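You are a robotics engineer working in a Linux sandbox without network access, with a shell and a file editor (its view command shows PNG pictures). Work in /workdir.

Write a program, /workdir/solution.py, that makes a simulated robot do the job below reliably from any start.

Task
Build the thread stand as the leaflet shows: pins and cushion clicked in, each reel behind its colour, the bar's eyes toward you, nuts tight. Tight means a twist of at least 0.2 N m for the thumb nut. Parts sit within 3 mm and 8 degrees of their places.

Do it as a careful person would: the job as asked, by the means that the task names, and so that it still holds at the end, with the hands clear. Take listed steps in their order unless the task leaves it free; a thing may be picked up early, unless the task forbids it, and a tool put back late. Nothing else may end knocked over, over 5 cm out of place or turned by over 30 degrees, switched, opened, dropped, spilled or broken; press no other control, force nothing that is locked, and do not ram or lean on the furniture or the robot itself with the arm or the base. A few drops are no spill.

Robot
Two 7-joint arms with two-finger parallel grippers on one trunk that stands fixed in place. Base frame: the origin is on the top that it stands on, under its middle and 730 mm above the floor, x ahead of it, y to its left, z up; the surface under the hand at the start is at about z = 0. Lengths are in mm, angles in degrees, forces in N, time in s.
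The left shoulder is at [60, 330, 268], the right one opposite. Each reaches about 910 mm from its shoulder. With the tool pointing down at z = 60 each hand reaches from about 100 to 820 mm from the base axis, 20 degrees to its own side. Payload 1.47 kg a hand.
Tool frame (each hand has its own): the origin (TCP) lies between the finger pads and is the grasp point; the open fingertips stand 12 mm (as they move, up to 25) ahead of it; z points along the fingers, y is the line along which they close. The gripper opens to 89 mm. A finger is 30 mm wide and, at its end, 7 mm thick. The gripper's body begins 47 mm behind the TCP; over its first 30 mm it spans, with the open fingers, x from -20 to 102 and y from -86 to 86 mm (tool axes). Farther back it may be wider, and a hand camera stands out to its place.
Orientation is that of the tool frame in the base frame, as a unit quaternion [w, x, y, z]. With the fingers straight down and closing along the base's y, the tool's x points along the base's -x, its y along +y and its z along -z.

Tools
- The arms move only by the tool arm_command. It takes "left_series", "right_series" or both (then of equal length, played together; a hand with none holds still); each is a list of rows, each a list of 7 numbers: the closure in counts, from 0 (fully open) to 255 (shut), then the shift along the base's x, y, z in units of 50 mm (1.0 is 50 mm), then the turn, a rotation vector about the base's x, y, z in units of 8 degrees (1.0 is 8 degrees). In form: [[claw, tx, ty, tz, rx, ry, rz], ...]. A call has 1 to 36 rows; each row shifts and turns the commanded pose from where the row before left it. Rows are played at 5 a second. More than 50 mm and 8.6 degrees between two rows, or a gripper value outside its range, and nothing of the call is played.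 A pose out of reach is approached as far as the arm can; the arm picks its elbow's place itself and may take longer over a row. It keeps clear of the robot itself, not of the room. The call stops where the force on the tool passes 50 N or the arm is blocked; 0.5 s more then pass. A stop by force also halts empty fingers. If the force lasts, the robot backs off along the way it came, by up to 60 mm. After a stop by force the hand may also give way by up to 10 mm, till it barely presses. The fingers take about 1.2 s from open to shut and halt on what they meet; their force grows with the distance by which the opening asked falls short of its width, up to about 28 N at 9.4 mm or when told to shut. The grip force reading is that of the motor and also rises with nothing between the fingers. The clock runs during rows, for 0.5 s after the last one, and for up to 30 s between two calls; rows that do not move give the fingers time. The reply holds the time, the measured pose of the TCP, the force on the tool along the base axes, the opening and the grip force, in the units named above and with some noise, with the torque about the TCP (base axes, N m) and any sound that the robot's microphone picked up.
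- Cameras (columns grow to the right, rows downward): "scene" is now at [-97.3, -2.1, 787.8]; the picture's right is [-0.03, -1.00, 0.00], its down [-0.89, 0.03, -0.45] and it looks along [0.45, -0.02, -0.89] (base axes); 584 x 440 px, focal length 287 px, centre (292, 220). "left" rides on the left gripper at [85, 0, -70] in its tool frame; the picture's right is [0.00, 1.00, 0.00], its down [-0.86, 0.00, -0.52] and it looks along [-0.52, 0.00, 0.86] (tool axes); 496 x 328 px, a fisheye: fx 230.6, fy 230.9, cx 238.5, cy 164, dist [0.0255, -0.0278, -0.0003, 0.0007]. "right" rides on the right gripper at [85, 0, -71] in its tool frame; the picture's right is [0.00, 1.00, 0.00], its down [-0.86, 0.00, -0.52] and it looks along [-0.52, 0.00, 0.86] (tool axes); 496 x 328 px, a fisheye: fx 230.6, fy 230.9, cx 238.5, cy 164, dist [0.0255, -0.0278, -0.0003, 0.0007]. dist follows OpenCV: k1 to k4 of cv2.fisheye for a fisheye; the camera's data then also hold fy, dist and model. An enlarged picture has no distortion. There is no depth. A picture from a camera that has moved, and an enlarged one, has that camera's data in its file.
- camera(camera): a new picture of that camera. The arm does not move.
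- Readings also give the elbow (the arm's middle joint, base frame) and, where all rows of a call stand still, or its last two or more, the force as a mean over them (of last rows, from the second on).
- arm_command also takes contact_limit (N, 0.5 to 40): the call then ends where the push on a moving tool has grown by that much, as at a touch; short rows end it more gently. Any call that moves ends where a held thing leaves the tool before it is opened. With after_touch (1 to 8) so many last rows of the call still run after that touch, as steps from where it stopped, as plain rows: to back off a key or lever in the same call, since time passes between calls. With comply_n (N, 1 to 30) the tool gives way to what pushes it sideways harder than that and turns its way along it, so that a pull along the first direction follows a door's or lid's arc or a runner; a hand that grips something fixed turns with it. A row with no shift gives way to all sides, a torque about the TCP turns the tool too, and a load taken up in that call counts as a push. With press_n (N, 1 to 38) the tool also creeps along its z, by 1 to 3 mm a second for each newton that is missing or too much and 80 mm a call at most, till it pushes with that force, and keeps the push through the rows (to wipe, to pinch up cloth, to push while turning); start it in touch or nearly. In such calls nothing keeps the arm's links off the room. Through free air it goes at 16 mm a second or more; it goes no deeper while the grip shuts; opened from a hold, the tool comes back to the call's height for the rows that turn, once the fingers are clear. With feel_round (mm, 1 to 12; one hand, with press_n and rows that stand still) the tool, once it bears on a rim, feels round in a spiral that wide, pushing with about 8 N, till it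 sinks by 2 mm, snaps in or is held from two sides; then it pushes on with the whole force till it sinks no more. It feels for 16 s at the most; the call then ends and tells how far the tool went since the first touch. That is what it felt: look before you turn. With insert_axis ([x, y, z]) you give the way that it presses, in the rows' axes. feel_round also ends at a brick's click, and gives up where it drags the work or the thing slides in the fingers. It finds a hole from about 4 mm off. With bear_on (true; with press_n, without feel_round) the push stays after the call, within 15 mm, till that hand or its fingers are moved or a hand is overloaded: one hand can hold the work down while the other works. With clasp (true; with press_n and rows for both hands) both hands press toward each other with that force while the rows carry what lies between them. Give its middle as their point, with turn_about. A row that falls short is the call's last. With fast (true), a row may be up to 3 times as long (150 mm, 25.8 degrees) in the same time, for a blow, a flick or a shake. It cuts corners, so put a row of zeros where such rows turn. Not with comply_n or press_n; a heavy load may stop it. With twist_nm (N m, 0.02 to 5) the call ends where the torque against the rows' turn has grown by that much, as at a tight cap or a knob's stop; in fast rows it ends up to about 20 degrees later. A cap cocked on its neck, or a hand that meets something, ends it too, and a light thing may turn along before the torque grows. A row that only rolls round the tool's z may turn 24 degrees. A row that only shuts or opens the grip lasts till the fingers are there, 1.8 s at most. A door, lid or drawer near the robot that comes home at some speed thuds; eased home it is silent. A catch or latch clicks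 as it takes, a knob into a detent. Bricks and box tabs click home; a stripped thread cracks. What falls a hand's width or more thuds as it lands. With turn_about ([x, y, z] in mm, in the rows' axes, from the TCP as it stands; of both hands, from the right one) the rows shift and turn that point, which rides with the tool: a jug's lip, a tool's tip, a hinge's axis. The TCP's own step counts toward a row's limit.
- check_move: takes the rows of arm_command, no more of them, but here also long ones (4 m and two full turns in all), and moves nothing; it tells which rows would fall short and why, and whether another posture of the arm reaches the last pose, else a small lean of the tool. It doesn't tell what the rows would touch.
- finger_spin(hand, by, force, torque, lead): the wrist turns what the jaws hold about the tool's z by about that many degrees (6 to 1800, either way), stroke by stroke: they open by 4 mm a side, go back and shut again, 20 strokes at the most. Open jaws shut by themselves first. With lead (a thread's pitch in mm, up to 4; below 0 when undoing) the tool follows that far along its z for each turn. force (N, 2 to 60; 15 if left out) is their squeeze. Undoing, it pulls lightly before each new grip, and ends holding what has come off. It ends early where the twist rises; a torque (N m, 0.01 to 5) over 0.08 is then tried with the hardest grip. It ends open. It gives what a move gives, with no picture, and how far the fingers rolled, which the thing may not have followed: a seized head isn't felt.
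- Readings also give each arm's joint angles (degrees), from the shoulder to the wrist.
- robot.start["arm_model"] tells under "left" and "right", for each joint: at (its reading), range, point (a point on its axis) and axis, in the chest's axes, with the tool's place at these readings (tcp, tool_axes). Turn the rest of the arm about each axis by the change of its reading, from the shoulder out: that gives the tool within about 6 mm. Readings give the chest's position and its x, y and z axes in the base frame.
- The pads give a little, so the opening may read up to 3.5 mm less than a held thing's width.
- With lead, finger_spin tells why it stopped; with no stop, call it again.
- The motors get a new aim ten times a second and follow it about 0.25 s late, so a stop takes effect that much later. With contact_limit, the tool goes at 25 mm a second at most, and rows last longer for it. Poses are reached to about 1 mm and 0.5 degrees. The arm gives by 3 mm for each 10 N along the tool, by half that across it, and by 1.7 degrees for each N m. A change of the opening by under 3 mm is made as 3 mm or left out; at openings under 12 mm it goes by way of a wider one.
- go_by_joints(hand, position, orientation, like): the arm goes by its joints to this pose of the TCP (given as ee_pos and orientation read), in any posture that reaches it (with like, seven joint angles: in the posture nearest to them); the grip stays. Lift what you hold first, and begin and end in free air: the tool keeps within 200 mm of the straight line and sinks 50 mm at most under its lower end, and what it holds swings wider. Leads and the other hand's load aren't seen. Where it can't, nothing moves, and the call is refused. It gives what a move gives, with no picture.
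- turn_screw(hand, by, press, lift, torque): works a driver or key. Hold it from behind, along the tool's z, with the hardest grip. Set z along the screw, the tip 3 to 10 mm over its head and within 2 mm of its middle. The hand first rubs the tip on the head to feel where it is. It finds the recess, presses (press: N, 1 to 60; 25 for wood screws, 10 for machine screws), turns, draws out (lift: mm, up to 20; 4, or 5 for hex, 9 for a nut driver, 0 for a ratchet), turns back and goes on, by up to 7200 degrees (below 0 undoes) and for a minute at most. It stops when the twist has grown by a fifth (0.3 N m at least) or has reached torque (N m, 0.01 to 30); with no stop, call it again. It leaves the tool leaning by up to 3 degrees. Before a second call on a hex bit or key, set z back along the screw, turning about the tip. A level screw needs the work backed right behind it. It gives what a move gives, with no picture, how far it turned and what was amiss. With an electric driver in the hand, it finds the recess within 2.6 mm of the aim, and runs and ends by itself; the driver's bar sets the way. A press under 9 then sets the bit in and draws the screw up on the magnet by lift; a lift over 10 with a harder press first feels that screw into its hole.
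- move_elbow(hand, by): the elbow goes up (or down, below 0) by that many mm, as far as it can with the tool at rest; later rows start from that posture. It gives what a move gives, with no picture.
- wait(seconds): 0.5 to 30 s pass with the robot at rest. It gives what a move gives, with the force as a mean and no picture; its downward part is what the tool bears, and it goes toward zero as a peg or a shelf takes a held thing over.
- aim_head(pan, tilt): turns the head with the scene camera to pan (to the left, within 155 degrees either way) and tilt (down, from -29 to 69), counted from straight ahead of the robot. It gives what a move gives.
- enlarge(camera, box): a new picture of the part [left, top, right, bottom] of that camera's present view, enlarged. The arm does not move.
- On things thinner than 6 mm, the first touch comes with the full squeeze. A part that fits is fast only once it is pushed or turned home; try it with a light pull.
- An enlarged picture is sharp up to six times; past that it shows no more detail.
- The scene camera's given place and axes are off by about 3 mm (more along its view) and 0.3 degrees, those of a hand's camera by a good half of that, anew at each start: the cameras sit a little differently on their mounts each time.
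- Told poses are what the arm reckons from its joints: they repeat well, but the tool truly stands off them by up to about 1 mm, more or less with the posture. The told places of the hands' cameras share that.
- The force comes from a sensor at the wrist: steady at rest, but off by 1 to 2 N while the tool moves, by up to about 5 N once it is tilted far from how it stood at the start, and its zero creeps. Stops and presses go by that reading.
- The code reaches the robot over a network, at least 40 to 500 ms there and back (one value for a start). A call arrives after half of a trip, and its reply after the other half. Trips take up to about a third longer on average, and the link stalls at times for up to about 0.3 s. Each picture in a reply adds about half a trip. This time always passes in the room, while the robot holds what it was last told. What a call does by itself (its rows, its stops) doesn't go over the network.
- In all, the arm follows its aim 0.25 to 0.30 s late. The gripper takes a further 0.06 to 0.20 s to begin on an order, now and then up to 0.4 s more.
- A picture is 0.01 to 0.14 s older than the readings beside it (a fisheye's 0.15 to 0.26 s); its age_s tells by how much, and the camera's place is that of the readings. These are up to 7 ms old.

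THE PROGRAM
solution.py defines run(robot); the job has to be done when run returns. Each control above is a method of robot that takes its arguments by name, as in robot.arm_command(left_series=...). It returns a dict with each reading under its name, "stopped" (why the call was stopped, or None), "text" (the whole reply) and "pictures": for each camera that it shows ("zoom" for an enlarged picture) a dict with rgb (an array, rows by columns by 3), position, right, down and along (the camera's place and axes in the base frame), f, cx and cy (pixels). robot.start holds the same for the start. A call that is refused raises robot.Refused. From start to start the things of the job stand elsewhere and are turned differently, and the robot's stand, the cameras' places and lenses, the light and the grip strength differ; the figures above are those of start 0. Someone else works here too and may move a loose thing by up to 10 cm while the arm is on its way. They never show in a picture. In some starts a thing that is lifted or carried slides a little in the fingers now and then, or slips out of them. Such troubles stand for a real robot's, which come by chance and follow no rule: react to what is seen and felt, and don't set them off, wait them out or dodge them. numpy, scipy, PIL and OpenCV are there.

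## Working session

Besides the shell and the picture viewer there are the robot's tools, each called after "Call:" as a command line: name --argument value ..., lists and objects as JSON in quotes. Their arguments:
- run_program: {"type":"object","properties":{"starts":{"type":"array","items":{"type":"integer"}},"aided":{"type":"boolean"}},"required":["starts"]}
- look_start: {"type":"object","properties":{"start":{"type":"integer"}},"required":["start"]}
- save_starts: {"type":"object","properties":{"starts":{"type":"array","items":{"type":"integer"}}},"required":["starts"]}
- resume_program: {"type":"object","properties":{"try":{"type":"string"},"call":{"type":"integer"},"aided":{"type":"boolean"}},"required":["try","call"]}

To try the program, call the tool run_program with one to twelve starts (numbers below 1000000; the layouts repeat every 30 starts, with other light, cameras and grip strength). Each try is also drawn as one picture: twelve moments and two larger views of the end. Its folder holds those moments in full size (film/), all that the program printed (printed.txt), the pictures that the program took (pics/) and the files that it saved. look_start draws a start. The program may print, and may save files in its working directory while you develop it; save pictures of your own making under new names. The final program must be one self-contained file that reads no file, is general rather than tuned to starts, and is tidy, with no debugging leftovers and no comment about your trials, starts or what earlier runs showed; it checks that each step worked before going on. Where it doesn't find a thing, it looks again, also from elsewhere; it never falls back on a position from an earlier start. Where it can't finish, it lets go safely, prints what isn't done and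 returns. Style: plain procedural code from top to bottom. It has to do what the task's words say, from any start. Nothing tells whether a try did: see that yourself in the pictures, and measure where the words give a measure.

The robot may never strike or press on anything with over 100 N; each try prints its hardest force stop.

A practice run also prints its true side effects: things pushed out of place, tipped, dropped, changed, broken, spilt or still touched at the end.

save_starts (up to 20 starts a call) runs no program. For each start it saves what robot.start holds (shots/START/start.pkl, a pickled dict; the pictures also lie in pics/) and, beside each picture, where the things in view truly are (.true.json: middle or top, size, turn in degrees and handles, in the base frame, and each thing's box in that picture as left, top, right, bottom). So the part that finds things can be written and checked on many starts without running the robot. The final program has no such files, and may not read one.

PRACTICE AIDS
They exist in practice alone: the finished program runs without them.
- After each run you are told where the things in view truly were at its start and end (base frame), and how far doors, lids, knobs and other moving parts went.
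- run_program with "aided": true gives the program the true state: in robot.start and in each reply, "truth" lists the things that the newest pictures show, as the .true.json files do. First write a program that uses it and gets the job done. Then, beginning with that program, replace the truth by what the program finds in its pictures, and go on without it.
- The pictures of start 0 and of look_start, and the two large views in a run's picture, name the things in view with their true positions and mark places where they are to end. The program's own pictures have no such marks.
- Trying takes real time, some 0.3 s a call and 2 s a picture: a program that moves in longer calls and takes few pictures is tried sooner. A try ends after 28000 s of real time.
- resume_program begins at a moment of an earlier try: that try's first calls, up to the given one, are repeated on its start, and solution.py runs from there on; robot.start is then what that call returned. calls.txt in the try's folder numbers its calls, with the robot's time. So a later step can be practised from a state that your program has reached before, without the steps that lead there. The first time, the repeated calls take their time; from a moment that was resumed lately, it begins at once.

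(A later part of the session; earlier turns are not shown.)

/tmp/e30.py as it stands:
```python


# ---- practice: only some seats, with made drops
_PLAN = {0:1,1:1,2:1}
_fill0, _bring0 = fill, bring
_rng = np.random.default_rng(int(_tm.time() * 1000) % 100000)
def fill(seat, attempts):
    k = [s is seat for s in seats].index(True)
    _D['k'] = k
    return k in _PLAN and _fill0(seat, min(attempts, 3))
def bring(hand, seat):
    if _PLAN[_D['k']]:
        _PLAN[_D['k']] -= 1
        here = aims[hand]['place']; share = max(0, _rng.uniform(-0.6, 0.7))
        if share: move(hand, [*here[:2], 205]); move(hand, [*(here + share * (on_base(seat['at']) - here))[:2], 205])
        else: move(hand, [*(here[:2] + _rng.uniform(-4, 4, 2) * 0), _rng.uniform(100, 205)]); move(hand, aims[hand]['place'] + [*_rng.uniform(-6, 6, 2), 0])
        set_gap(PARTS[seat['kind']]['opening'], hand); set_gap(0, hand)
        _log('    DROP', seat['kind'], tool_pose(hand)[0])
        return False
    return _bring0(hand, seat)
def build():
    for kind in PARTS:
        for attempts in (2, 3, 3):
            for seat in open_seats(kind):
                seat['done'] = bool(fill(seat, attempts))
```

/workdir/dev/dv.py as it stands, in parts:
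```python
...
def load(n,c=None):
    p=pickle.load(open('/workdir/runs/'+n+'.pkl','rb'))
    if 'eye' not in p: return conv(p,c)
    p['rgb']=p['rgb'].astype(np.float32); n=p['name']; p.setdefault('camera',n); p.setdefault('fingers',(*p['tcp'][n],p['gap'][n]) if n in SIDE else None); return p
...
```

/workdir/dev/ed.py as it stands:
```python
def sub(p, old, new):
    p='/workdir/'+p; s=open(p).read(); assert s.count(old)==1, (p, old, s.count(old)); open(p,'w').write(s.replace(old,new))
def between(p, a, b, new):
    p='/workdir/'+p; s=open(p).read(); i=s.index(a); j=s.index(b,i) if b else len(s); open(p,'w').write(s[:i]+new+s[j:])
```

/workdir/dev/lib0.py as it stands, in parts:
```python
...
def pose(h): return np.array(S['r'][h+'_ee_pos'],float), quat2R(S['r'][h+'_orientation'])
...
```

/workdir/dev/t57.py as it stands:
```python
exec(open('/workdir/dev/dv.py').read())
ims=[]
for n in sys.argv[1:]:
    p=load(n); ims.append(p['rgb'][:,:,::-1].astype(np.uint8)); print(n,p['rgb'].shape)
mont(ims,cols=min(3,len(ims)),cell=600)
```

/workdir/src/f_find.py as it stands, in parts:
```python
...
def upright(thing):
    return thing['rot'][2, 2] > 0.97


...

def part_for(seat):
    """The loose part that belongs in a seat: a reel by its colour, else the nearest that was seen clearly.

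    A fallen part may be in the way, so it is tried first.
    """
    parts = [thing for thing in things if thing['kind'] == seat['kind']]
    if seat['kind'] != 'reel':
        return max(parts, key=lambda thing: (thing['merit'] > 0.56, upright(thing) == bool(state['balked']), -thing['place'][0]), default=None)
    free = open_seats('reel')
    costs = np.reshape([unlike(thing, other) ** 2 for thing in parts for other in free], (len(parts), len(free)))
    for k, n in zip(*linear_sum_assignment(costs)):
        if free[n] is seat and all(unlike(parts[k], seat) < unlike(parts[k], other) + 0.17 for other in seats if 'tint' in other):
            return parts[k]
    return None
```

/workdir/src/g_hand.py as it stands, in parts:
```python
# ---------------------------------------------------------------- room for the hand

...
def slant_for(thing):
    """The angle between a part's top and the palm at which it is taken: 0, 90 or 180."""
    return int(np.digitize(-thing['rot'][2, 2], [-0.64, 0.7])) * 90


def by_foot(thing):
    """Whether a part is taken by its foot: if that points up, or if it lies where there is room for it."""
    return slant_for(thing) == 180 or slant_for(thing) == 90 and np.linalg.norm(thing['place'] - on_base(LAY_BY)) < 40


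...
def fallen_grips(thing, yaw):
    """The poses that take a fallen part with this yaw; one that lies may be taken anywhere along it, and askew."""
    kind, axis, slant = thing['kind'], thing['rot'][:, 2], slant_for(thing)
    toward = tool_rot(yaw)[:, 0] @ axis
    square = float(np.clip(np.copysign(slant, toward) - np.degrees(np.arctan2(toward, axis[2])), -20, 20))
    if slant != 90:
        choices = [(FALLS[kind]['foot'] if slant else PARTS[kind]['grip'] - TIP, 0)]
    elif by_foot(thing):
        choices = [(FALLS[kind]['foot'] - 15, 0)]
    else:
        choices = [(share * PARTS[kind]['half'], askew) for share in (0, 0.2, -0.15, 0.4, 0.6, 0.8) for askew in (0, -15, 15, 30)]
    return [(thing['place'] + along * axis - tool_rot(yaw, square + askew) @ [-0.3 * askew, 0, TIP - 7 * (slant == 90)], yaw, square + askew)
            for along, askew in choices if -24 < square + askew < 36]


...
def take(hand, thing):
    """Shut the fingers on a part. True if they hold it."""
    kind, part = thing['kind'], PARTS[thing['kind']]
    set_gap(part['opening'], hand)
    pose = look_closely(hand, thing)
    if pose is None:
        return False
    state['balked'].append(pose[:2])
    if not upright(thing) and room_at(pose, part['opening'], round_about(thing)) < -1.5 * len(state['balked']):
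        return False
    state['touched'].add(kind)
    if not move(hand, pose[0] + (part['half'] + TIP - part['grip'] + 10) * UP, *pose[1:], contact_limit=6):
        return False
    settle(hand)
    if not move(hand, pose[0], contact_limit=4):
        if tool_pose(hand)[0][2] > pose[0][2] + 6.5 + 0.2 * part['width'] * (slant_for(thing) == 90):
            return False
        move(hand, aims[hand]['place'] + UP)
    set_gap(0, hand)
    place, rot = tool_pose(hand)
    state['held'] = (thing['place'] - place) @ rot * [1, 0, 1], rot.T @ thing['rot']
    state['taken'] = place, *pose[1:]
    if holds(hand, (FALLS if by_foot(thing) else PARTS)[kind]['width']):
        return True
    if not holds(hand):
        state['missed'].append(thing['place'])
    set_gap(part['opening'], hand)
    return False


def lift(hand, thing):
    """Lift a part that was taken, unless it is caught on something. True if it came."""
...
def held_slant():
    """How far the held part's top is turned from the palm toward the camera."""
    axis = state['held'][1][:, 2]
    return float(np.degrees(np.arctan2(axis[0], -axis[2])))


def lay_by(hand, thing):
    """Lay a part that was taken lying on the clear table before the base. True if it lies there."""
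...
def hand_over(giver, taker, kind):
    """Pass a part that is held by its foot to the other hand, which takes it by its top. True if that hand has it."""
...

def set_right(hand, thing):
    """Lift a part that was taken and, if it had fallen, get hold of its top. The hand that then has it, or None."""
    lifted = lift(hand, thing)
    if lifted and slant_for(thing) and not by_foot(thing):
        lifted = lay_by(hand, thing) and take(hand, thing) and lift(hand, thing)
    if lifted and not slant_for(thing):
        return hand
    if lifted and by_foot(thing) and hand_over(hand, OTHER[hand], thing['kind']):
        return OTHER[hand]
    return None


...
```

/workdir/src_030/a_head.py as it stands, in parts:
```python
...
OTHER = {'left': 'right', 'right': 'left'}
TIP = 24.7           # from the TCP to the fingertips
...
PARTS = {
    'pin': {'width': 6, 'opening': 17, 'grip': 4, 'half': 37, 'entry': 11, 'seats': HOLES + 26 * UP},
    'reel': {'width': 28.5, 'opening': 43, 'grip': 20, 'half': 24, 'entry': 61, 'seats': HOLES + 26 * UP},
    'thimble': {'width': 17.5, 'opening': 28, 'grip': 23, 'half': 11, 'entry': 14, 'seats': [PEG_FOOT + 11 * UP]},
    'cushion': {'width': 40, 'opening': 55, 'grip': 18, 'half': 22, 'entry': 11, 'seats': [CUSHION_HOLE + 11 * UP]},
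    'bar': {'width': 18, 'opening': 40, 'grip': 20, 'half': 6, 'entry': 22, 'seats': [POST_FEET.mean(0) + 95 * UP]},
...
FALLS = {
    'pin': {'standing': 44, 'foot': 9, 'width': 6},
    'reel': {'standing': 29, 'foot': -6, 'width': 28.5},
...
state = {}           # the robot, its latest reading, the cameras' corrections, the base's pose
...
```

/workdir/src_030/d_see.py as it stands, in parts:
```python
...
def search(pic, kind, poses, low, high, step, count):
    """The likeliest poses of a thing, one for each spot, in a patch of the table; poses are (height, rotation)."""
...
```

```bash
cd /workdir; python - <<'E'
exec(open('dev/ed.py').read())
sub('src/a_head.py',"'pin': {'standing': 44, 'foot': 9,","'pin': {'standing': 44, 'foot': 15,")
sub('src/g_hand.py',"> pose[0][2] + 6.5 + 0.2 * part['width'] * (slant_for(thing) == 90):","> pose[0][2] + (14 if slant_for(thing) == 90 else 6.5):")
sub('src/g_hand.py',"for share in (0, 0.2, -0.15, 0.4, 0.6, 0.8)","for share in (0, 0.2, -0.1, 0.4, 0.6, 0.8)")
between('src/g_hand.py','def set_right(','# ------','''def top_free(thing):
    """Whether the other hand can get at the top of a fallen part that is held."""
    offset, turn = state['held']
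    length = PARTS[thing['kind']]['half'] + (offset - [0, 0, TIP - 7]) @ turn[:, 2] - 15
    return by_foot(thing) or length > 19 and abs(held_slant()) > 80


def set_right(hand, thing):
    """Lift a part that was taken and, if it had fallen, get hold of its top. The hand that then has it, or None."""
    lifted = lift(hand, thing)
    if lifted and slant_for(thing) and not top_free(thing):
        lifted = lay_by(hand, thing) and take(hand, thing) and lift(hand, thing)
    if lifted and not slant_for(thing):
        return hand
    if lifted and top_free(thing) and hand_over(hand, OTHER[hand], thing['kind']):
        return OTHER[hand]
    return None


''')
between('src/f_find.py','def part_for(','    free = open_seats','''def in_the_way(thing):
    return not upright(thing) or np.linalg.norm((thing['place'] - state['base'][0])[:2]) < 150


def part_for(seat):
    """The loose part that belongs in a seat: a reel by its colour; else one that was seen clearly, first of all if it is in the way."""
    parts = [thing for thing in things if thing['kind'] == seat['kind']]
    if seat['kind'] != 'reel':
        return max(parts, key=lambda thing: (thing['merit'] > 0.56, in_the_way(thing) != bool(state['balked']), -thing['place'][0]), default=None)
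''')
E
sed -i 's/share = max(0, _rng.uniform(-0.6, 0.7))/share = max(0, _rng.uniform(-0.5, 0.5))/' dev/e30.py
dev/mkp.sh '{0:1,1:1,2:1,3:1}'
```

```text
1560 solution.py
```

Call:
run_program --starts '[5,46,48,1]' --aided true

```text
start 5: the program ran to its end; ended at 930 s after 402 calls; force stops 0; side effects: none; picture: runs/035_start5/film.png
truly, at the start (base frame, mm): thread stand base middle [362.0, -4.0, 64.0], turned -103.0 degrees; cotton reel middle [375.0, 223.0, 30.0], turned 0.0 degrees; cotton reel middle [315.0, 287.0, 30.0], turned 0.0 degrees; cotton reel middle [435.0, 223.0, 30.0], turned 0.0 degrees; cotton reel middle [315.0, 223.0, 30.0], turned 0.0 degrees; cotton reel middle [435.0, 287.0, 30.0], turned 0.0 degrees; cotton reel middle [375.0, 287.0, 30.0], turned 0.0 degrees; thimble middle [328.0, -397.0, 11.0], turned 3.0 degrees; guide bar middle [405.0, -220.0, 20.0], turned 0.0 degrees; reel pin middle [300.0, -265.0, 45.0], turned 0.0 degrees; reel pin middle [300.0, -310.0, 45.0], turned 0.0 degrees; reel pin middle [335.0, -265.0, 45.0], turned 0.0 degrees; reel pin middle [335.0, -310.0, 45.0], turned 0.0 degrees; reel pin middle [370.0, -265.0, 45.0], turned 0.0 degrees; reel pin middle [370.0, -310.0, 45.0], turned 0.0 degrees; pin cushion middle [419.0, -288.0, 30.0], turned 0.0 degrees
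truly, at the end (base frame, mm): thread stand base middle [239.0, 0.0, 64.0], turned -92.0 degrees; cotton reel middle [375.0, 223.0, 30.0], turned 0.0 degrees; cotton reel middle [315.0, 287.0, 30.0], turned 0.0 degrees; cotton reel middle [435.0, 223.0, 30.0], turned 0.0 degrees; cotton reel middle [315.0, 223.0, 30.0], turned 0.0 degrees; cotton reel middle [435.0, 287.0, 30.0], turned 0.0 degrees; cotton reel middle [375.0, 287.0, 30.0], turned 0.0 degrees; thimble middle [328.0, -397.0, 11.0], turned 3.0 degrees; guide bar middle [407.0, -217.0, 20.0], turned -1.0 degrees; reel pin middle [212.0, 109.0, 42.0], turned 78.0 degrees; reel pin middle [333.0, -341.0, 11.0], turned -97.0 degrees; reel pin middle [367.0, -252.0, 24.0], turned 105.0 degrees; reel pin middle [211.0, 66.0, 42.0], turned 38.0 degrees; reel pin middle [210.0, 23.0, 42.0], turned 142.0 degrees; reel pin middle [209.0, -20.0, 42.0], turned 143.0 degrees; pin cushion middle [420.0, -285.0, 30.0], turned -1.0 degrees
Not done: pin, pin, reel, reel, reel, reel, reel, reel, thimble, cushion, bar, nut, nut

start 46: the program ran to its end; ended at 1616 s after 615 calls; force stops 0; side effects: none; picture: runs/035_start46/film.png
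truly, at the start (base frame, mm): thread stand base middle [352.0, 6.0, 64.0], turned -98.0 degrees; cotton reel middle [375.0, 223.0, 30.0], turned 0.0 degrees; cotton reel middle [315.0, 287.0, 30.0], turned 0.0 degrees; cotton reel middle [435.0, 223.0, 30.0], turned 0.0 degrees; cotton reel middle [315.0, 223.0, 30.0], turned 0.0 degrees; cotton reel middle [435.0, 287.0, 30.0], turned 0.0 degrees; cotton reel middle [375.0, 287.0, 30.0], turned 0.0 degrees; thimble middle [392.0, -391.0, 11.0], turned 108.0 degrees; guide bar middle [405.0, -220.0, 20.0], turned 0.0 degrees; reel pin middle [300.0, -265.0, 45.0], turned 0.0 degrees; reel pin middle [300.0, -310.0, 45.0], turned 0.0 degrees; reel pin middle [335.0, -265.0, 45.0], turned 0.0 degrees; reel pin middle [335.0, -310.0, 45.0], turned 0.0 degrees; reel pin middle [370.0, -265.0, 45.0], turned 0.0 degrees; reel pin middle [370.0, -310.0, 45.0], turned 0.0 degrees; pin cushion middle [419.0, -288.0, 30.0], turned 0.0 degrees
truly, at the end (base frame, mm): thread stand base middle [352.0, 6.0, 64.0], turned -98.0 degrees; cotton reel middle [375.0, 223.0, 30.0], turned 0.0 degrees; cotton reel middle [315.0, 287.0, 30.0], turned 0.0 degrees; cotton reel middle [435.0, 223.0, 30.0], turned 0.0 degrees; cotton reel middle [315.0, 223.0, 30.0], turned 0.0 degrees; cotton reel middle [435.0, 287.0, 30.0], turned 0.0 degrees; cotton reel middle [375.0, 287.0, 30.0], turned 0.0 degrees; thimble middle [392.0, -391.0, 11.0], turned 108.0 degrees; guide bar middle [398.0, -222.0, 20.0], turned 2.0 degrees; reel pin middle [334.0, -236.0, 11.0], turned -76.0 degrees; reel pin middle [320.0, -336.0, 11.0], turned -97.0 degrees; reel pin middle [486.0, 179.0, 5.0], turned -68.0 degrees; reel pin middle [332.0, 74.0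, 42.0], turned 9.0 degrees; reel pin middle [325.0, 31.0, 42.0], turned 74.0 degrees; reel pin middle [337.0, 117.0, 42.0], turned 131.0 degrees; pin cushion middle [405.0, -285.0, 30.0], turned 0.0 degrees
Not done: pin, pin, pin, reel, reel, reel, reel, reel, reel, thimble, cushion, bar, nut, nut

start 48: the program ran to its end; ended at 725 s after 340 calls; force stops 0; side effects: none; picture: runs/035_start48/film.png
truly, at the start (base frame, mm): thread stand base middle [417.0, -3.0, 64.0], turned -102.0 degrees; cotton reel middle [375.0, 223.0, 30.0], turned 0.0 degrees; cotton reel middle [315.0, 287.0, 30.0], turned 0.0 degrees; cotton reel middle [435.0, 223.0, 30.0], turned 0.0 degrees; cotton reel middle [315.0, 223.0, 30.0], turned 0.0 degrees; cotton reel middle [435.0, 287.0, 30.0], turned 0.0 degrees; cotton reel middle [375.0, 287.0, 30.0], turned 0.0 degrees; thimble middle [415.0, -368.0, 11.0], turned 135.0 degrees; guide bar middle [405.0, -220.0, 20.0], turned 0.0 degrees; reel pin middle [300.0, -265.0, 45.0], turned 0.0 degrees; reel pin middle [300.0, -310.0, 45.0], turned 0.0 degrees; reel pin middle [335.0, -265.0, 45.0], turned 0.0 degrees; reel pin middle [335.0, -310.0, 45.0], turned 0.0 degrees; reel pin middle [370.0, -265.0, 45.0], turned 0.0 degrees; reel pin middle [370.0, -310.0, 45.0], turned 0.0 degrees; pin cushion middle [419.0, -288.0, 30.0], turned 0.0 degrees
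truly, at the end (base frame, mm): thread stand base middle [254.0, -2.0, 64.0], turned -92.0 degrees; cotton reel middle [375.0, 223.0, 30.0], turned 0.0 degrees; cotton reel middle [315.0, 287.0, 30.0], turned 0.0 degrees; cotton reel middle [435.0, 223.0, 30.0], turned 0.0 degrees; cotton reel middle [315.0, 223.0, 30.0], turned 0.0 degrees; cotton reel middle [435.0, 287.0, 30.0], turned 0.0 degrees; cotton reel middle [375.0, 287.0, 30.0], turned 0.0 degrees; thimble middle [415.0, -368.0, 11.0], turned 135.0 degrees; guide bar middle [404.0, -224.0, 20.0], turned -3.0 degrees; reel pin middle [227.0, 63.0, 42.0], turned 110.0 degrees; reel pin middle [228.0, 106.0, 42.0], turned 170.0 degrees; reel pin middle [308.0, -150.0, 15.0], turned 4.0 degrees; reel pin middle [225.0, 20.0, 42.0], turned 15.0 degrees; reel pin middle [224.0, -22.0, 42.0], turned 102.0 degrees; reel pin middle [370.0, -310.0, 45.0], turned 0.0 degrees; pin cushion middle [419.0, -288.0, 30.0], turned 0.0 degrees
Not done: pin, pin, reel, reel, reel, reel, reel, reel, thimble, cushion, bar, nut, nut

start 1: the program ran to its end; ended at 1575 s after 713 calls; force stops 0; side effects: none; picture: runs/035_start1/film.png
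truly, at the start (base frame, mm): thread stand base middle [305.0, 6.0, 64.0], turned 161.0 degrees; cotton reel middle [325.0, 173.0, 30.0], turned 0.0 degrees; cotton reel middle [265.0, 237.0, 30.0], turned 0.0 degrees; cotton reel middle [385.0, 173.0, 30.0], turned 0.0 degrees; cotton reel middle [265.0, 173.0, 30.0], turned 0.0 degrees; cotton reel middle [385.0, 237.0, 30.0], turned 0.0 degrees; cotton reel middle [325.0, 237.0, 30.0], turned 0.0 degrees; thimble middle [429.0, -441.0, 11.0], turned 116.0 degrees; guide bar middle [355.0, -270.0, 20.0], turned 0.0 degrees; reel pin middle [250.0, -315.0, 45.0], turned 0.0 degrees; reel pin middle [250.0, -360.0, 45.0], turned 0.0 degrees; reel pin middle [285.0, -315.0, 45.0], turned 0.0 degrees; reel pin middle [285.0, -360.0, 45.0], turned 0.0 degrees; reel pin middle [320.0, -315.0, 45.0], turned 0.0 degrees; reel pin middle [320.0, -360.0, 45.0], turned 0.0 degrees; pin cushion middle [369.0, -338.0, 30.0], turned 0.0 degrees
truly, at the end (base frame, mm): thread stand base middle [271.0, -38.0, 64.0], turned -92.0 degrees; cotton reel middle [325.0, 173.0, 30.0], turned 0.0 degrees; cotton reel middle [265.0, 237.0, 30.0], turned 0.0 degrees; cotton reel middle [385.0, 173.0, 30.0], turned 0.0 degrees; cotton reel middle [265.0, 173.0, 30.0], turned 0.0 degrees; cotton reel middle [385.0, 237.0, 30.0], turned 0.0 degrees; cotton reel middle [325.0, 237.0, 30.0], turned 0.0 degrees; thimble middle [429.0, -441.0, 11.0], turned 116.0 degrees; guide bar middle [355.0, -271.0, 20.0], turned 0.0 degrees; reel pin middle [194.0, -314.0, 11.0], turned 73.0 degrees; reel pin middle [287.0, -340.0, 24.0], turned -51.0 degrees; reel pin middle [152.0, -32.0, 5.0], turned 157.0 degrees; reel pin middle [244.0,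 28.0, 42.0], turned 101.0 degrees; reel pin middle [246.0, 71.0, 42.0], turned 1.0 degrees; reel pin middle [242.0, -15.0, 42.0], turned 101.0 degrees; pin cushion middle [369.0, -339.0, 30.0], turned 0.0 degrees
Not done: pin, pin, pin, reel, reel, reel, reel, reel, reel, thimble, cushion, bar, nut, nut
```

```bash
cd /workdir; cat > dev/r.sh <<'E'
#!/bin/bash
# r.sh RUN [lines] : the recovery story
grep -E "DROP|SEEN|near |pick|=== fill .* ${3:-pin}|hand_over |EXC|insert|touch|arm set_gap<take.*g(0.0|1[0-2]\.)|REFUSED|out of reach" /workdir/runs/$1/log.txt | grep -v "arm lower\|arm press\|arm lay_by" | sed -E 's/array//g; s/np.float[0-9]+//g; s/ +/ /g; s/ J3.*E\[[^]]*\]//; s/ d\[[^]]*\]//; s/ m0.00 \[[^]]*\]//; s/was .* T/T/; s/\.0\b//g; s/\.,/,/g; s/\.\]/]/g; s/stopped in row . \(.* hand\): //; s/^( ?[0-9]+) [0-9.]+ arm/\1/; s/ F\[[^]]*\]//; s/\[ /[/g; s/pin //; s/[()]//g; s/ T \[\]//' | grep -v "^ near \[[^]]*\] tilt 0 " | cut -c1-150 | head -${2:-60}
E
chmod +x dev/r.sh; dev/s.sh '035*' | sed -E 's/ (re|th|cu|ba|nu)!FAIL@[0-9]+//g'; dev/r.sh 035_start5 45; echo; dev/r.sh 035_start46 75
```

```text
035_start1 pi!FAIL@126[TDp] pi!FAIL@180[pTD] pi!FAIL@235[pTD] pi!FAIL@324[UDOp] pi@391[Op] pi@450[p] pi@507[p] pi!FAIL@592[pOpOp] pi!FAIL@710[OpOpVu] 
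035_start5 pi@127[D] pi@206[TDU] pi!FAIL@250[pTD] pi@352[Du] pi@399[p] 
035_start46 pi!FAIL@103[Dp] pi!FAIL@158[pD] pi!FAIL@211[TDp] pi!FAIL@272[pTD] pi@341[p] pi@389[U] pi@435[p] pi!FAIL@513[TVpp] pi!FAIL@612[Tpp] 
035_start48 pi@123[TD] pi@174[TD] pi@226[D] pi!FAIL@267[TDp] pi@337[p] 
 SEEN [[300, -310, 44], 0, 0.75]
 pick True pin
 DROP [298.8 -310.5 104.3]
 SEEN [[300, -265, 44], 0, 0.73] T [[333, -344, 11], -94, 93]
 pick True pin
 insert True short -2 click True
=== fill True [-107.5 -30. 42. ] call 127
 pick True pin
 DROP [298.4 -201.3 204.9]
 SEEN [[286, -165, 14], 75, 0.79] T [[333, -344, 11], -94, 93, [285, -169, 17], 7, 86]
 near [285. -167. 16.6] tilt 81.6 yaw 101.4 sc 0.89 T [285, -169, 17], 7, 86
 pick True pin
 near [119.5 4.1 3. ] tilt 90.4 yaw -108.8 sc 0.64 T [120, 6, 5], 165, 93
180 take | r [119.3 3.1 25.7] y-108.8 g16.7 touch 
 pick True pin
186 400.4 go_ travel<hand_over | r [330.7 -16.2 281.7] y90 g6.1 
188 hand_over | l [330.2 65.2 329.8] y90.2 g16.7 
189 hand_over | l [330.3 30.1 295. ] y90.2 g16.7 
192 hand_over | r [329.3 -66.3 330.9] y90.1 g16.7 
193 417.2 go_ travel<park<hand_over | r [330.3 -455.3 229.7] y-89.9 g16.7 
194 hand_over | l [330.4 -0.3 204.2] y90.2 g6.1 
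 hand_over True right left [-0.1 0. 42.4] 0.1
203 click_in<insert | l [212.7 64.4 86.7] y125.8 g6.1 
 insert True short -32.1 click True
=== fill True [-64.5 -30. 42. ] call 206
 near [332.2 -344.2 10.6] tilt 84.2 yaw -179.6 sc 0.90 T [333, -344, 11], -94, 93
215 take | r [327. -345. 37] y-179.2 g16.7 touch 
217 set_gap<take | r [327.3 -344.2 38.4] y-179.3 g12.9 
 pick False pin
 SEEN [[338, -261, 44], 0, 0.9] T [[333, -341, 11], -96, 93]
 pick True pin
 DROP [332. -255.9 180.4]
=== fill False [-21.5 -30. 42. ] call 250
 SEEN [[338, -260, 44], 0, 0.73] T [[333, -341, 11], -97, 93]
 pick True pin
 DROP [335.9 -255.1 107.3]
288 travel<bring | r [209.2 -18.7 98.5] y-126.1 g6.1 touch 
291 travel<bring | r [208.7 -19.6 98.9] y-77.7 g6.1 touch 
294 travel<bring | r [209.4 -19.9 98.1] y179.8 g6.1 touch 
297 travel<bring | r [208.5 -20.1 97.7] y-36.1 g6.1 touch 
300 travel<bring | r [208.9 -19.4 97.7] y11.9 g6.1 touch 
303 travel<bring | r [209.2 -19.2 97.3] y132.1 g6.1 touch 
306 travel<bring | r [208.4 -18.4 103.1] y-120.2 g6.1 touch 
309 travel | r [334.2 -253.9 106.1] y-174 g6.1 touch 
311 put_back | r [333.2 -254.6 105.6] y-174 g5.7 touch 

 SEEN [[300, -310, 44], 0, 0.75]
 pick True pin
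 DROP [297.4 -310.4 125.3]
 SEEN [[336, -326, 14], 87, 0.63] T [[316, -311, 48], 48, 29]
 near [332.4 -321.7 27.6] tilt 93.3 yaw 158.2 sc 0.60 T [336, -309, 45], 0, 2
100 take | r [311.8 -312.8 46.3] y158.2 g16.7 touch 
102 set_gap<take | r [311.9 -312.9 47.3] y158.2 g12.1 
 pick False pin
=== fill False [-107.5 -30. 42. ] call 103
 SEEN [[340, -326, 14], 74, 0.68] T [[321, -313, 45], 53, 40]
 near [344.3 -330. 16.4] tilt 91.5 yaw -13.7 sc 0.65 T [336, -309, 45], 0, 0
 pick False pin
 SEEN [[300, -264, 44], 0, 0.72] T [[321, -313, 45], 53, 40]
 pick True pin
 DROP [303.6 -232.6 204.5]
=== fill False [-64.5 -30. 42. ] call 158
 SEEN [[336, -265, 44], 0, 0.91] T [[342, -236, 11], 92, 93, [325, -313, 42], 54, 48]
 pick True pin
 DROP [332. -183.8 204.3]
 SEEN [[328, -141, 14], 72, 0.81] T [[342, -236, 11], 92, 93, [334, -341, 11], -89, 93, [328, -142, 14], 7, 72]
 near [328. -143.7 13.6] tilt 72.4 yaw 91.8 sc 0.86 T [328, -142, 14], 7, 72
 pick False pin
=== fill False [-21.5 -30. 42. ] call 211
 SEEN [[328, -141, 14], 72, 0.81] T [[342, -236, 11], 92, 93, [334, -341, 11], -89, 93, [328, -142, 14], 7, 72]
 near [327.9 -144.1 13.7] tilt 70.7 yaw 92.5 sc 0.91 T [328, -142, 14], 7, 72
236 take | r [327.9 -142.5 40.3] y92.5 g16.7 touch 
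 pick True pin
239 lift | r [328. -141.9 45.3] y92.5 g0 touch 
 pick False lift
 SEEN [[335, -310, 44], 0, 0.74] T [[342, -236, 11], 92, 93, [334, -341, 11], -89, 93, [331, -140, 15], 127, 71]
 pick True pin
 DROP [329.2 -198. 204.6]
=== fill False [21.5 -30. 42. ] call 272
 SEEN [[286, -197, 14], 81, 0.78] T [[342, -236, 11], 92, 93, [334, -341, 11], -89, 93, [331, -140, 15], 127, 71, [285, -197, 14], 91, 86]
 near [286.5 -198.1 12.3] tilt 81.4 yaw -175.6 sc 0.93 T [285, -197, 14], 91, 86
297 take | r [259.3 -200.2 38.9] y-175.8 g16.7 touch 
 pick True pin
300 lift | r [260.5 -199.6 43.2] y-175.7 g0 touch 
 pick False lift
 SEEN [[371, -310, 44], 0, 0.72] T [[343, -236, 11], 92, 93, [334, -340, 11], -89, 93, [331, -140, 15], 127, 71, [287, -198, 14], 90, 86]
 pick True pin
 insert True short -1.6 click True
=== fill True [-107.5 -30. 42. ] call 341
 near [286.4 -197.8 11.5] tilt 85.6 yaw -176.2 sc 0.91 T [287, -198, 14], 91, 86
349 take | r [258.1 -198.5 38.3] y-176.1 g16.7 touch 
 pick True pin
 near [235. 21.3 3.1] tilt 90.5 yaw -125.1 sc 0.69 T [235, 23, 5], 147, 93
365 take | r [234.9 21.3 25.2] y-124.8 g16.7 touch 
 pick True pin
371 885.9 go_ travel<hand_over | r [331. -16.3 281.9] y89.9 g5.5 
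373 hand_over | l [330.2 65.5 329.1] y90.1 g16.7 
375 hand_over | l [329.9 30. 294.3] y90.1 g16.7 
378 hand_over | r [329.9 -66.5 331. ] y90.1 g16.7 
379 905.3 go_ travel<park<hand_over | r [330. -455.3 229.9] y-89.9 g16.7 
380 hand_over | l [329.4 -0.6 204.2] y90 g5.5 
 hand_over True right left [0.4 -0. 41.9] -0
 insert True short -43.5 click True
=== fill True [-64.5 -30. 42. ] call 389
 near [331.3 -142.1 14.3] tilt 71 yaw 92.7 sc 0.92 T [331, -140, 15], 124, 71
 pick False pin
 SEEN [[373, -265, 44], 0, 0.76] T [[344, -236, 11], 92, 93, [335, -340, 11], -89, 93, [331, -140, 15], 124, 71]
 pick True pin
 insert True short -1.5 click True
=== fill True [-21.5 -30. 42. ] call 435
 near [331.5 -141.3 14.3] tilt 71.7 yaw 92.7 sc 0.97 T [331, -140, 15], 124, 71
443 take | r [331.9 -150.5 35.6] y92.6 g16.7 touch 
 pick True pin
449 1082.9 go_ travel<hand_over | r [330.5 -18.1 281. ] y89.8 g5.3 
451 1086.4 go_ travel<park<hand_over | l [330.1 454.8 230.3] y90.2 g16.7 
 hand_over False right left [-2. -0. 24.3] -90
 SEEN [[474, 176, 14], 93, 0.57] T [[344, -236, 11], 92, 93, [335, -340, 11], -89, 93, [486, 179, 5], -68, 93]
 near [486.2 179.2 5.7] tilt 92 yaw -148.4 sc 0.84 T [486, 179, 5], -68, 93
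 near [486.4 179. 5.6] tilt 91.6 yaw -148.9 sc 0.88 T [486, 179, 5], -68, 93
484 take | l [486.6 179. 38.1] y-148.7 g16.7 touch 
 pick False pin
```

```bash
cd /workdir; grep -E "^ *(213|214|21[0-2]) " runs/035_start5/log.txt | cut -c1-140; grep -n "enl.*look_closely" runs/035_start46/log.txt | cut -c1-100 | tail -8; python - <<'E'
import json,glob
for f in glob.glob('/workdir/shots/5/pics/*scene*.true.json')[:1]:
    d=json.load(open(f)); 
    for t in (d['things'] if isinstance(d,dict) else d):
        if 'tray' in t['name'] or 'bar' in t['name']: print(t)
E
for r in 019_start16 019_start22; do grep -B7 -A3 "thud" runs/$r/log.txt | cut -c1-170 | head -14; grep -m3 SEEN runs/$r/log.txt | cut -c1-200; done
```

```text
210  467.7 go_ travel<look_closely<take | r [ 318.3 -343.1  205.1] d[-12.  112.2 -24.6] y179.3 g16.7 F[ 0.1 -0.2 -0.3] J3 -15 J7 10 E[-136 -
211  472.5 arm travel<look_closely | r [ 317.8 -342.2  113.1] d[-0.5  0.4 -0.6] y179.4 g16.7 F[ 0.2  0.  -0.2] J3 -19 J7 10 E[ -97 -378  516
212  472.5 enl look_closely<take right p077  
213  476.1 arm take | r [ 326.  -343.7   96.9] d[-0.5  0.5 -0.3] y-179.8 g16.7 F[ 0.2  0.1 -0.1] J3 -20 J7 10 E[ -74 -374  530]  
214  477.5 arm settle<take | r [ 326.9 -343.9   96.7] d[ 0.4  0.3 -0.5] y-179.3 g16.7 F[ 0.2  0.  -0.1] J3 -20 J7 9 E[ -73 -375  531]  
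769:479 1185.4 enl look_closely<take left p231  
772:481 1189.7 enl look_closely<take left p232  
823:513 1299.8 enl look_closely<take right p252  
872:542 1397.8 enl look_closely<take right p272  
877:546 1408.5 enl look_closely<take right p273  
923:575 1480.1 enl look_closely<take right p290  
928:579 1491.5 enl look_closely<take right p291  
980:612 1607.3 enl look_closely<take right p311  
{'name': 'guide bar', 'centre': [405.0, -220.0, 20.0], 'size': [260.0, 26.0, 12.0], 'yaw': 0.0, 'tilt': 0, 'foot_top_z': [14.0, 26.0], 'box': [315, 172, 339, 238]}
    pick True pin
 81  136.7 arm rise<travel | r [ 301.1 -264.8  204.9] d[-0.1  0.  -0.1] y-144 g6.1 F[-0.3  0.1 -0.3] J3 120 J7 -154 E[ 138 -481  513]  
REFUSED go_by_joints travel<bring<place_part it found no way there; nothing moved
REFUSED go_by_joints travel<bring<place_part it found no way there; nothing moved
REFUSED go_by_joints travel<bring<place_part it found no way there; nothing moved
REFUSED go_by_joints travel<bring<place_part it found no way there; nothing moved
REFUSED go_by_joints travel<put_back<place_part it found no way there; nothing moved
 82  139.1 arm set_gap<put_back<place_part | r [ 301.1 -264.8  204.8] d[-0.1  0.  -0.2] y-144 g16.8 F[-0.4  0.1 -0.3] J3 120 J7 -154 E[ 138 -481  513]  ['heard: thud']
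 83  143.4 go_ travel<park<table_pictures | r [ 329.9 -365.2  230.3] d[  28.7 -100.4   25.3] y-90 g16.8 F[-0.2  0.2 -0.3] J3 -8 J7 -92 E[ -93 -342  523]  
 84  143.4 enl table_pictures<survey scene p033  
 85  143.4 enl table_pictures<survey scene p034  
--
    pick True pin
103  184.3 arm rise<travel | r [ 300.1 -265.3  204.7] d[-0.3 -0.4 -0.3] y-162 g6.1 F[-0.1 -0.2 -0.3] J3 122 J7 -145 E[ 113 -455  533]  
    pick True pin
167  374.0 arm rise<travel | r [ 299.2 -265.9  205.6] d[-0.  -0.4  0.6] y-180 g6.0 F[ 0.2 -0.1 -0.4] J3 -57 J7 -129 E[ 106 -446  538]  ['hardest press of base, trunk or a
REFUSED go_by_joints travel<bring<place_part it found no way there; nothing moved
REFUSED go_by_joints travel<bring<place_part it found no way there; nothing moved
REFUSED go_by_joints travel<bring<place_part it found no way there; nothing moved
REFUSED go_by_joints travel<bring<place_part it found no way there; nothing moved
REFUSED go_by_joints travel<put_back<place_part it found no way there; nothing moved
168  378.0 arm set_gap<put_back<place_part | r [ 299.1 -265.9  205.5] d[-0.1 -0.4  0.5] y-180 g16.8 F[ 0.4 -0.2 -0.3] J3 -57 J7 -129 E[ 106 -447  538]  ['heard: thud', 'h
169  382.5 go_ travel<park<table_pictures | r [ 330.2 -365.4  229.9] d[ 31.  -99.9  24.9] y-90 g16.8 F[ 0.3 -0.1 -0.1] J3 -8 J7 -92 E[ -94 -342  523]  ['hardest press of 
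170  382.5 enl table_pictures<survey scene p066  
171  382.5 enl table_pictures<survey scene p067  
```

```bash
cd /workdir; python dev/t57.py 035_start5/p077 035_start46/p272 035_start46/p290; grep -E "^ *(54[0-9]|55[0-3]|57[3-9]|58[0-4]) " runs/035_start46/log.txt | grep -E "take|closely" | cut -c1-120
```

```text
035_start5/p077 (496, 496, 3)
035_start46/p272 (496, 496, 3)
035_start46/p290 (496, 496, 3)
540 1392.5 go_ travel<look_closely<take | r [ 286.9 -266.7  204.3] d[-43.5  99.  -25.3] y-91.1 g16.7 F[-0.1  0.  -0.3] J
541 1397.8 arm travel<look_closely | r [ 287.1 -266.9  106.4] d[ 0.3 -0.1  0.9] y-91.1 g16.7 F[-0.1  0.2  0. ] J3 -11 J7
542 1397.8 enl look_closely<take right p272  
544 1403.3 go_ travel<look_closely<take | r [ 264.9 -270.9  204.8] d[-21.9  -4.1  -0.2] y-86.6 g16.7 F[-0.5 -0.1  0.2] J
545 1408.5 arm travel<look_closely | r [ 263.6 -270.9  106.6] d[-0.6  0.   0.3] y-86.5 g16.7 F[-0.8 -0.3  0.3] J3 -13 J7
546 1408.5 enl look_closely<take right p273  
547 1413.2 arm take | r [ 264.2 -271.5   94.7] d[-0.1 -0.4  0.6] y-86.6 g16.7 F[-0.9 -0.3  0.1] J3 -13 J7 -41 E[ -19 -42
548 1416.8 arm take | r [ 264.8 -270.9   36.2] d[0.5 0.2 9.8] y-86.6 g16.7 F[-1.2 -0.4  0.8] J3 -13 J7 -35 E[  35 -368  
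549 1418.2 arm take | r [ 263.9 -271.    37.3] d[-0.9 -0.1  0.1] y-86.6 g16.7 F[-0.8 -0.4  0.3] J3 -13 J7 -35 E[  32 -36
550 1420.3 arm set_gap<take | r [ 263.9 -271.    37.2] d[-0.9 -0.1  0. ] y-86.8 g5.3 F[-0.9 -0.3  0.1] J3 -13 J7 -34 E[ 
573 1475.0 go_ travel<look_closely<take | r [ 240.7 -280.3  204.9] d[-89.7  84.8 -24.8] y-89.5 g16.7 F[-0.8 -0.5  0.2] J
574 1480.1 arm travel<look_closely | r [ 239.9 -280.5  109.7] d[-0.6 -0.4  0.6] y-89.1 g16.7 F[-0.8 -0.4  0.3] J3 -12 J7
575 1480.1 enl look_closely<take right p290  
577 1486.9 go_ travel<look_closely<take | r [ 252.1 -328.   205. ] d[ 11.6 -47.9   0. ] y102.7 g16.7 F[-0.1  0.5 -0.8] J
578 1491.5 arm travel<look_closely | r [ 251.5 -327.8  121.2] d[-0.2  0.1 -0.3] y103.4 g16.7 F[-0.1  0.5 -1. ] J3 14 J7 
579 1491.5 enl look_closely<take right p291  
580 1497.5 arm take | r [ 251.5 -299.4  110.6] d[-0.4 -0.5  0.6] y89.6 g16.7 F[-0.7 -0.5  0. ] J3 49 J7 98 E[-154 -248  
581 1502.1 arm take | r [ 251.8 -299.8   42.8] d[-0.1 -0.9  0.5] y89.7 g16.7 F[-0.8 -0.4  0.1] J3 35 J7 123 E[ -45 -299 
582 1503.9 arm set_gap<take | r [ 251.9 -299.8   42.8] d[-0.  -0.9  0.5] y89.6 g0.0 F[-0.9 -0.2  0.2] J3 35 J7 123 E[ -4
583 1505.8 arm set_gap<take | r [ 251.9 -299.8   42.8] d[-0.  -0.9  0.5] y89.6 g16.7 F[-0.8 -0.4  0.2] J3 35 J7 123 E[ -
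```

View /workdir/pics/o.png

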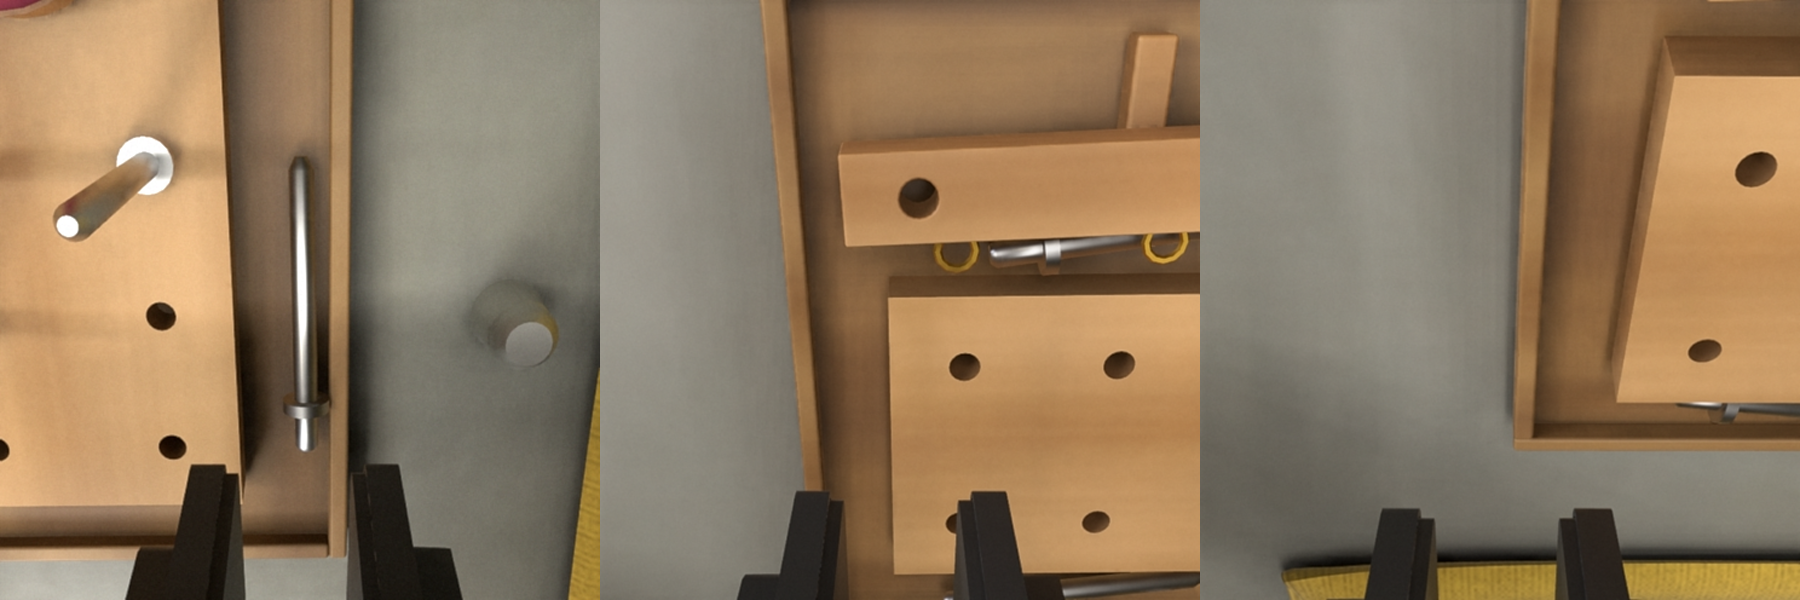

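```bash
cd /workdir; dev/r.sh 035_start1 70 | cut -c1-130; echo; dev/r.sh 035_start48 60 | tail -14
```

```text
 SEEN [[252, -315, 44], 0, 0.7]
 pick True pin
 DROP [253.3 -317.6 186.8]
 SEEN [[199, -304, 14], 99, 0.73] T [[197, -304, 11], 46, 104]
 near [200.2 -305.4 10.8] tilt 102 yaw 146.5 sc 0.78 T [197, -304, 11], 46, 104
 pick False pin
=== fill False [-107.5 -30. 42. ] call 126
 SEEN [[199, -304, 14], 99, 0.73] T [[197, -304, 11], 46, 104]
 near [200.6 -305.9 9.7] tilt 100.3 yaw 146.3 sc 0.77 T [197, -304, 11], 46, 104
 pick False pin
 SEEN [[253, -360, 44], 0, 0.71] T [[197, -304, 11], 46, 104]
 pick True pin
 DROP [253.7 -365.8 179.1]
=== fill False [-64.5 -30. 42. ] call 180
 SEEN [[199, -304, 14], 99, 0.75] T [[197, -304, 11], 46, 104]
 near [200.1 -305.8 10.1] tilt 100.3 yaw 145.3 sc 0.77 T [197, -304, 11], 46, 104
 pick False pin
 SEEN [[284, -317, 44], 0, 0.76] T [[197, -304, 11], 46, 104]
 pick True pin
 DROP [281.3 -320. 168.9]
=== fill False [-21.5 -30. 42. ] call 235
 SEEN [[240, -326, 14], 87, 0.82] T [[197, -303, 11], 47, 104, [235, -323, 22], 107, 97]
 near [236.8 -324. 19.5] tilt 95.2 yaw -156.6 sc 0.96 T [235, -323, 22], 107, 97
262 take | r [216.7 -332.8 41.4] y23.4 g16.8 touch 
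 pick True pin
 near [153.5 -33.6 3. ] tilt 90.7 yaw 102 sc 0.84 T [153, -33, 5], 9, 93
277 take | r [153.2 -33.5 25.9] y-78.1 g16.8 touch 
 pick True pin
283 572.9 go_ travel<hand_over | r [330.7 -17.3 281.7] y-89.9 g6 
285 hand_over | l [329.8 64.5 330. ] y-90.1 g16.8 
288 hand_over | l [329.9 29. 294.4] y-90.2 g16.8 
291 hand_over | r [330.4 -66.7 330.8] y-90.1 g16.8 
292 591.6 go_ travel<park<hand_over | r [329.8 -455.1 230. ] y-90 g16.8 
293 hand_over | l [330.3 -1.3 204.9] y-89.8 g6 
 hand_over True right left [0.2 -0. 41.3] -0
 DROP [330.7 1.4 167.1]
 SEEN [[207, -311, 14], 107, 0.74] T [[193, -315, 11], 87, 104, [291, -348, 24], -67, 93, [389, -7, 5], 39, 93]
 near [215.1 -308.4 22.5] tilt 122.7 yaw -164.7 sc 0.62 T [193, -315, 11], 87, 104
324 travel<look_closely | r [212.4 -308.7 185.9] y15.5 g16.8 ["right hand out of reach, approached as far as the arm can: row 1 ro
 pick False pin
=== fill False [21.5 -30. 42. ] call 324
 SEEN [[208, -313, 14], 109, 0.76] T [[193, -315, 11], 87, 104, [291, -348, 24], -67, 93, [389, -7, 5], 39, 93]
 near [214.7 -309.2 22.7] tilt 121.8 yaw -161.8 sc 0.55 T [193, -315, 11], 87, 104
351 travel<look_closely | r [212.1 -309.9 177.6] y18.4 g16.8 ["right hand out of reach, approached as far as the arm can: row 2 ro
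 pick False pin
 SEEN [[322, -315, 44], 0, 0.63] T [[193, -315, 11], 87, 104, [291, -348, 24], -67, 93, [389, -7, 5], 39, 93]
377 take | r [319.4 -316.8 49.8] y-113.9 g16.8 touch 
 pick True pin
 insert True short -3.4 click True
=== fill True [-107.5 -30. 42. ] call 391
 near [293.4 -347.7 23.8] tilt 98.3 yaw 21.8 sc 0.68 T [287, -340, 24], -58, 93
 near [282.7 -347.3 26.8] tilt 79.6 yaw 20.6 sc 0.81 T [287, -340, 24], -58, 93
 near [291. -343.2 31.2] tilt 81.1 yaw -157.3 sc 0.94 T [287, -340, 24], -58, 93
 near [289.5 -344. 31.4] tilt 94.2 yaw 25.8 sc 0.93 T [287, -340, 24], -58, 93
408 take | r [287.5 -345.1 107.3] y-154.2 g16.8 touch 
 pick False pin
 SEEN [[288, -360, 44], 0, 0.66] T [[193, -315, 11], 87, 104, [287, -340, 24], -58, 93, [389, -7, 5], 39, 93]
436 take | r [285.2 -360.9 52.6] y162.2 g16.8 touch 
 pick True pin
 insert True short -6.4 click True
=== fill True [-64.5 -30. 42. ] call 450
 near [219.2 -307.2 26.3] tilt 126.3 yaw -164.4 sc 0.62 T [193, -315, 11], 87, 104
 near [199.6 -314.2 11.4] tilt 103.2 yaw -160.3 sc 0.62 T [193, -315, 11], 87, 104
 near [196.3 -315.8 10.4] tilt 80.8 yaw 12.5 sc 0.83 T [193, -315, 11], 87, 104
466 take | r [214.8 -311.9 40.4] y12.5 g16.8 touch 
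468 set_gap<take | r [215. -312.1 41.3] y12.5 g11.5 
 pick False pin
 SEEN [[322, -360, 44], 0, 0.65] T [[193, -315, 11], 85, 104, [287, -340, 24], -58, 93, [389, -7, 5], 39, 93]
 pick True pin
 insert True short -1.9 click True

 DROP [308.5 -201.7 205.1]
 SEEN [[311, -149, 14], 101, 0.66] T [[308, -150, 15], 4, 70]
 near [310.1 -149.2 15.3] tilt 71.8 yaw 70.4 sc 0.77 T [308, -150, 15], 4, 70
 near [308.8 -149.8 15.7] tilt 71.8 yaw 71.9 sc 0.90 T [308, -150, 15], 4, 70
 pick False pin
=== fill False [21.5 -30. 42. ] call 267
 SEEN [[311, -149, 14], 102, 0.62] T [[308, -150, 15], 4, 70]
 near [310.6 -149.2 14.6] tilt 70.8 yaw 72.3 sc 0.75 T [308, -150, 15], 4, 70
 near [308.6 -149.7 15.7] tilt 72.5 yaw 72 sc 0.90 T [308, -150, 15], 4, 70
 pick False pin
 SEEN [[371, -265, 44], 0, 0.64] T [[308, -150, 15], 4, 70]
 pick True pin
 insert True short -1.5 click True
=== fill True [21.5 -30. 42. ] call 337
```

```bash
cd /workdir; grep -c "pictures_from_behind" runs/03[45]*/log.txt; grep -m6 "pictures_from_behind" runs/035_start46/log.txt | cut -c1-170; grep -E "^ *55[0-9] " runs/035_start46/log.txt | cut -c1-200 | head -6; grep -h "^real" runs/03[045]*/log.txt
```

```text
runs/034_start16/log.txt:0
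runs/034_start18/log.txt:0
runs/034_start35/log.txt:0
runs/034_start5/log.txt:0
runs/035_start1/log.txt:10
runs/035_start46/log.txt:20
runs/035_start48/log.txt:0
runs/035_start5/log.txt:0
469 1137.5 go_ travel<pictures_from_behind<survey | l [352.9   5.6 204.9] d[  22.7 -358.8  -25. ] y179.9 g16.7 F[ 0.2 -0.2 -0.9] J3 4 J7 48 E[ 78 307 564]  
470 1137.5 enl pictures_from_behind<survey left p227  
471 1137.5 enl pictures_from_behind<survey left p228  
472 1137.5 enl pictures_from_behind<survey left p229  
473 1142.9 go_ travel<park<pictures_from_behind | l [330.2 365.  230. ] d[-22.7 359.4  25.1] y89.9 g16.7 F[ 0.1 -0.4 -1.1] J3 -8 J7 -92 E[-94 343 523]  
503 1252.4 go_ travel<pictures_from_behind<survey | l [352.3   5.5 205.5] d[  22.1 -360.   -24.5] y179.8 g16.7 F[ 0.7 -0.5 -1.1] J3 5 J7 47 E[ 77 308 564]  
550 1420.3 arm set_gap<take | r [ 263.9 -271.    37.2] d[-0.9 -0.1  0. ] y-86.8 g5.3 F[-0.9 -0.3  0.1] J3 -13 J7 -34 E[  32 -369  562]  
551 1422.1 arm lift | r [ 263.5 -271.5   50.5] d[-1.3 -0.6 -0.7] y-86.7 g5.3 F[-0.3 -0.5 -2.2] J3 -13 J7 -36 E[  17 -383  558]  
552 1423.8 arm rise<travel | r [ 263.7 -270.9  205.4] d[-1.1  0.   0.4] y-86.5 g0.0 F[-0.7 -0.2  0.2] J3 -8 J7 -48 E[ -64 -460  505] stopped in row 5 (right hand): the held thing left the tool ['heard
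553 1425.2 go_ travel<park<table_pictures | l [330.6 364.4 230.1] d[  0.3 -90.5   0. ] y90.0 g16.7 F[ 0.3 -0.2 -0.8] J3 -8 J7 -92 E[-94 342 523]  
554 1427.2 go_ travel<park<table_pictures | r [ 330.4 -365.1  229.7] d[ 66.7 -94.2  24.3] y-89.9 g0.0 F[-0.3  0.1 -0.3] J3 -8 J7 -92 E[ -93 -342  523]  
555 1427.2 enl table_pictures<survey scene p274  
real 2073.8898730278015 cpu 137.479414742
real 2132.951971054077 cpu 198.536230988
real 1934.9926369190216 cpu 87.452592059
real 1978.9150977134705 cpu 143.10962246
real 1608.3742492198944 cpu 258.175497232
real 2161.0780642032623 cpu 136.258165276
real 2154.5385999679565 cpu 169.255921068
real 2127.8770558834076 cpu 146.183119581
real 533.4086291790009 cpu 139.323536587
real 1124.4469323158264 cpu 340.335015421
real 870.9251236915588 cpu 223.682860478
real 1063.2116613388062 cpu 318.541374384
real 2854.7382538318634 cpu 1351.393840613
real 3663.82452917099 cpu 2052.374232424
real 950.7282354831696 cpu 227.716626441
real 1244.3923254013062 cpu 301.291813013
```

```bash
cd /workdir; python - <<'E'
import re,glob,collections,numpy as np
D=collections.defaultdict(list)
for f in glob.glob('runs/0[23]*/log.txt'):
    hov=None;kind=None
    for l in open(f):
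        m=re.search(r'F\[([^\]]*)\]',l)
        if 'enl look_closely' in l: hov=None
        if m and ' arm take' in l and hov is None: hov=float(m.group(1).split()[2])
        if l.startswith('    pick True'): kind=l.split()[2]
        if m and ' arm lift' in l and hov is not None: D[kind].append(hov-float(m.group(1).split()[2]))
for k,v in D.items(): print(k,len(v),np.round(np.percentile(v,[0,5,50,95,99,100]),2), np.round(sorted(v)[-4:],1))
E
```

```text
pin 182 [-5.2  0.1  0.3  0.6  0.8  2.3] [0.8 0.8 0.8 2.3]
reel 105 [-0.2 -0.1  0.3  0.7  0.8  0.9] [0.7 0.7 0.8 0.9]
thimble 41 [-0.5 -0.1  0.2  0.6  0.7  0.7] [0.5 0.6 0.7 0.7]
cushion 25 [-0.1  0.2  0.4  0.6  0.6  0.6] [0.5 0.6 0.6 0.6]
bar 24 [0.3  0.32 0.5  0.8  0.8  0.8 ] [0.8 0.8 0.8 0.8]
nut 36 [0.2  0.38 0.6  0.82 0.96 1.  ] [0.8 0.8 0.9 1. ]
```

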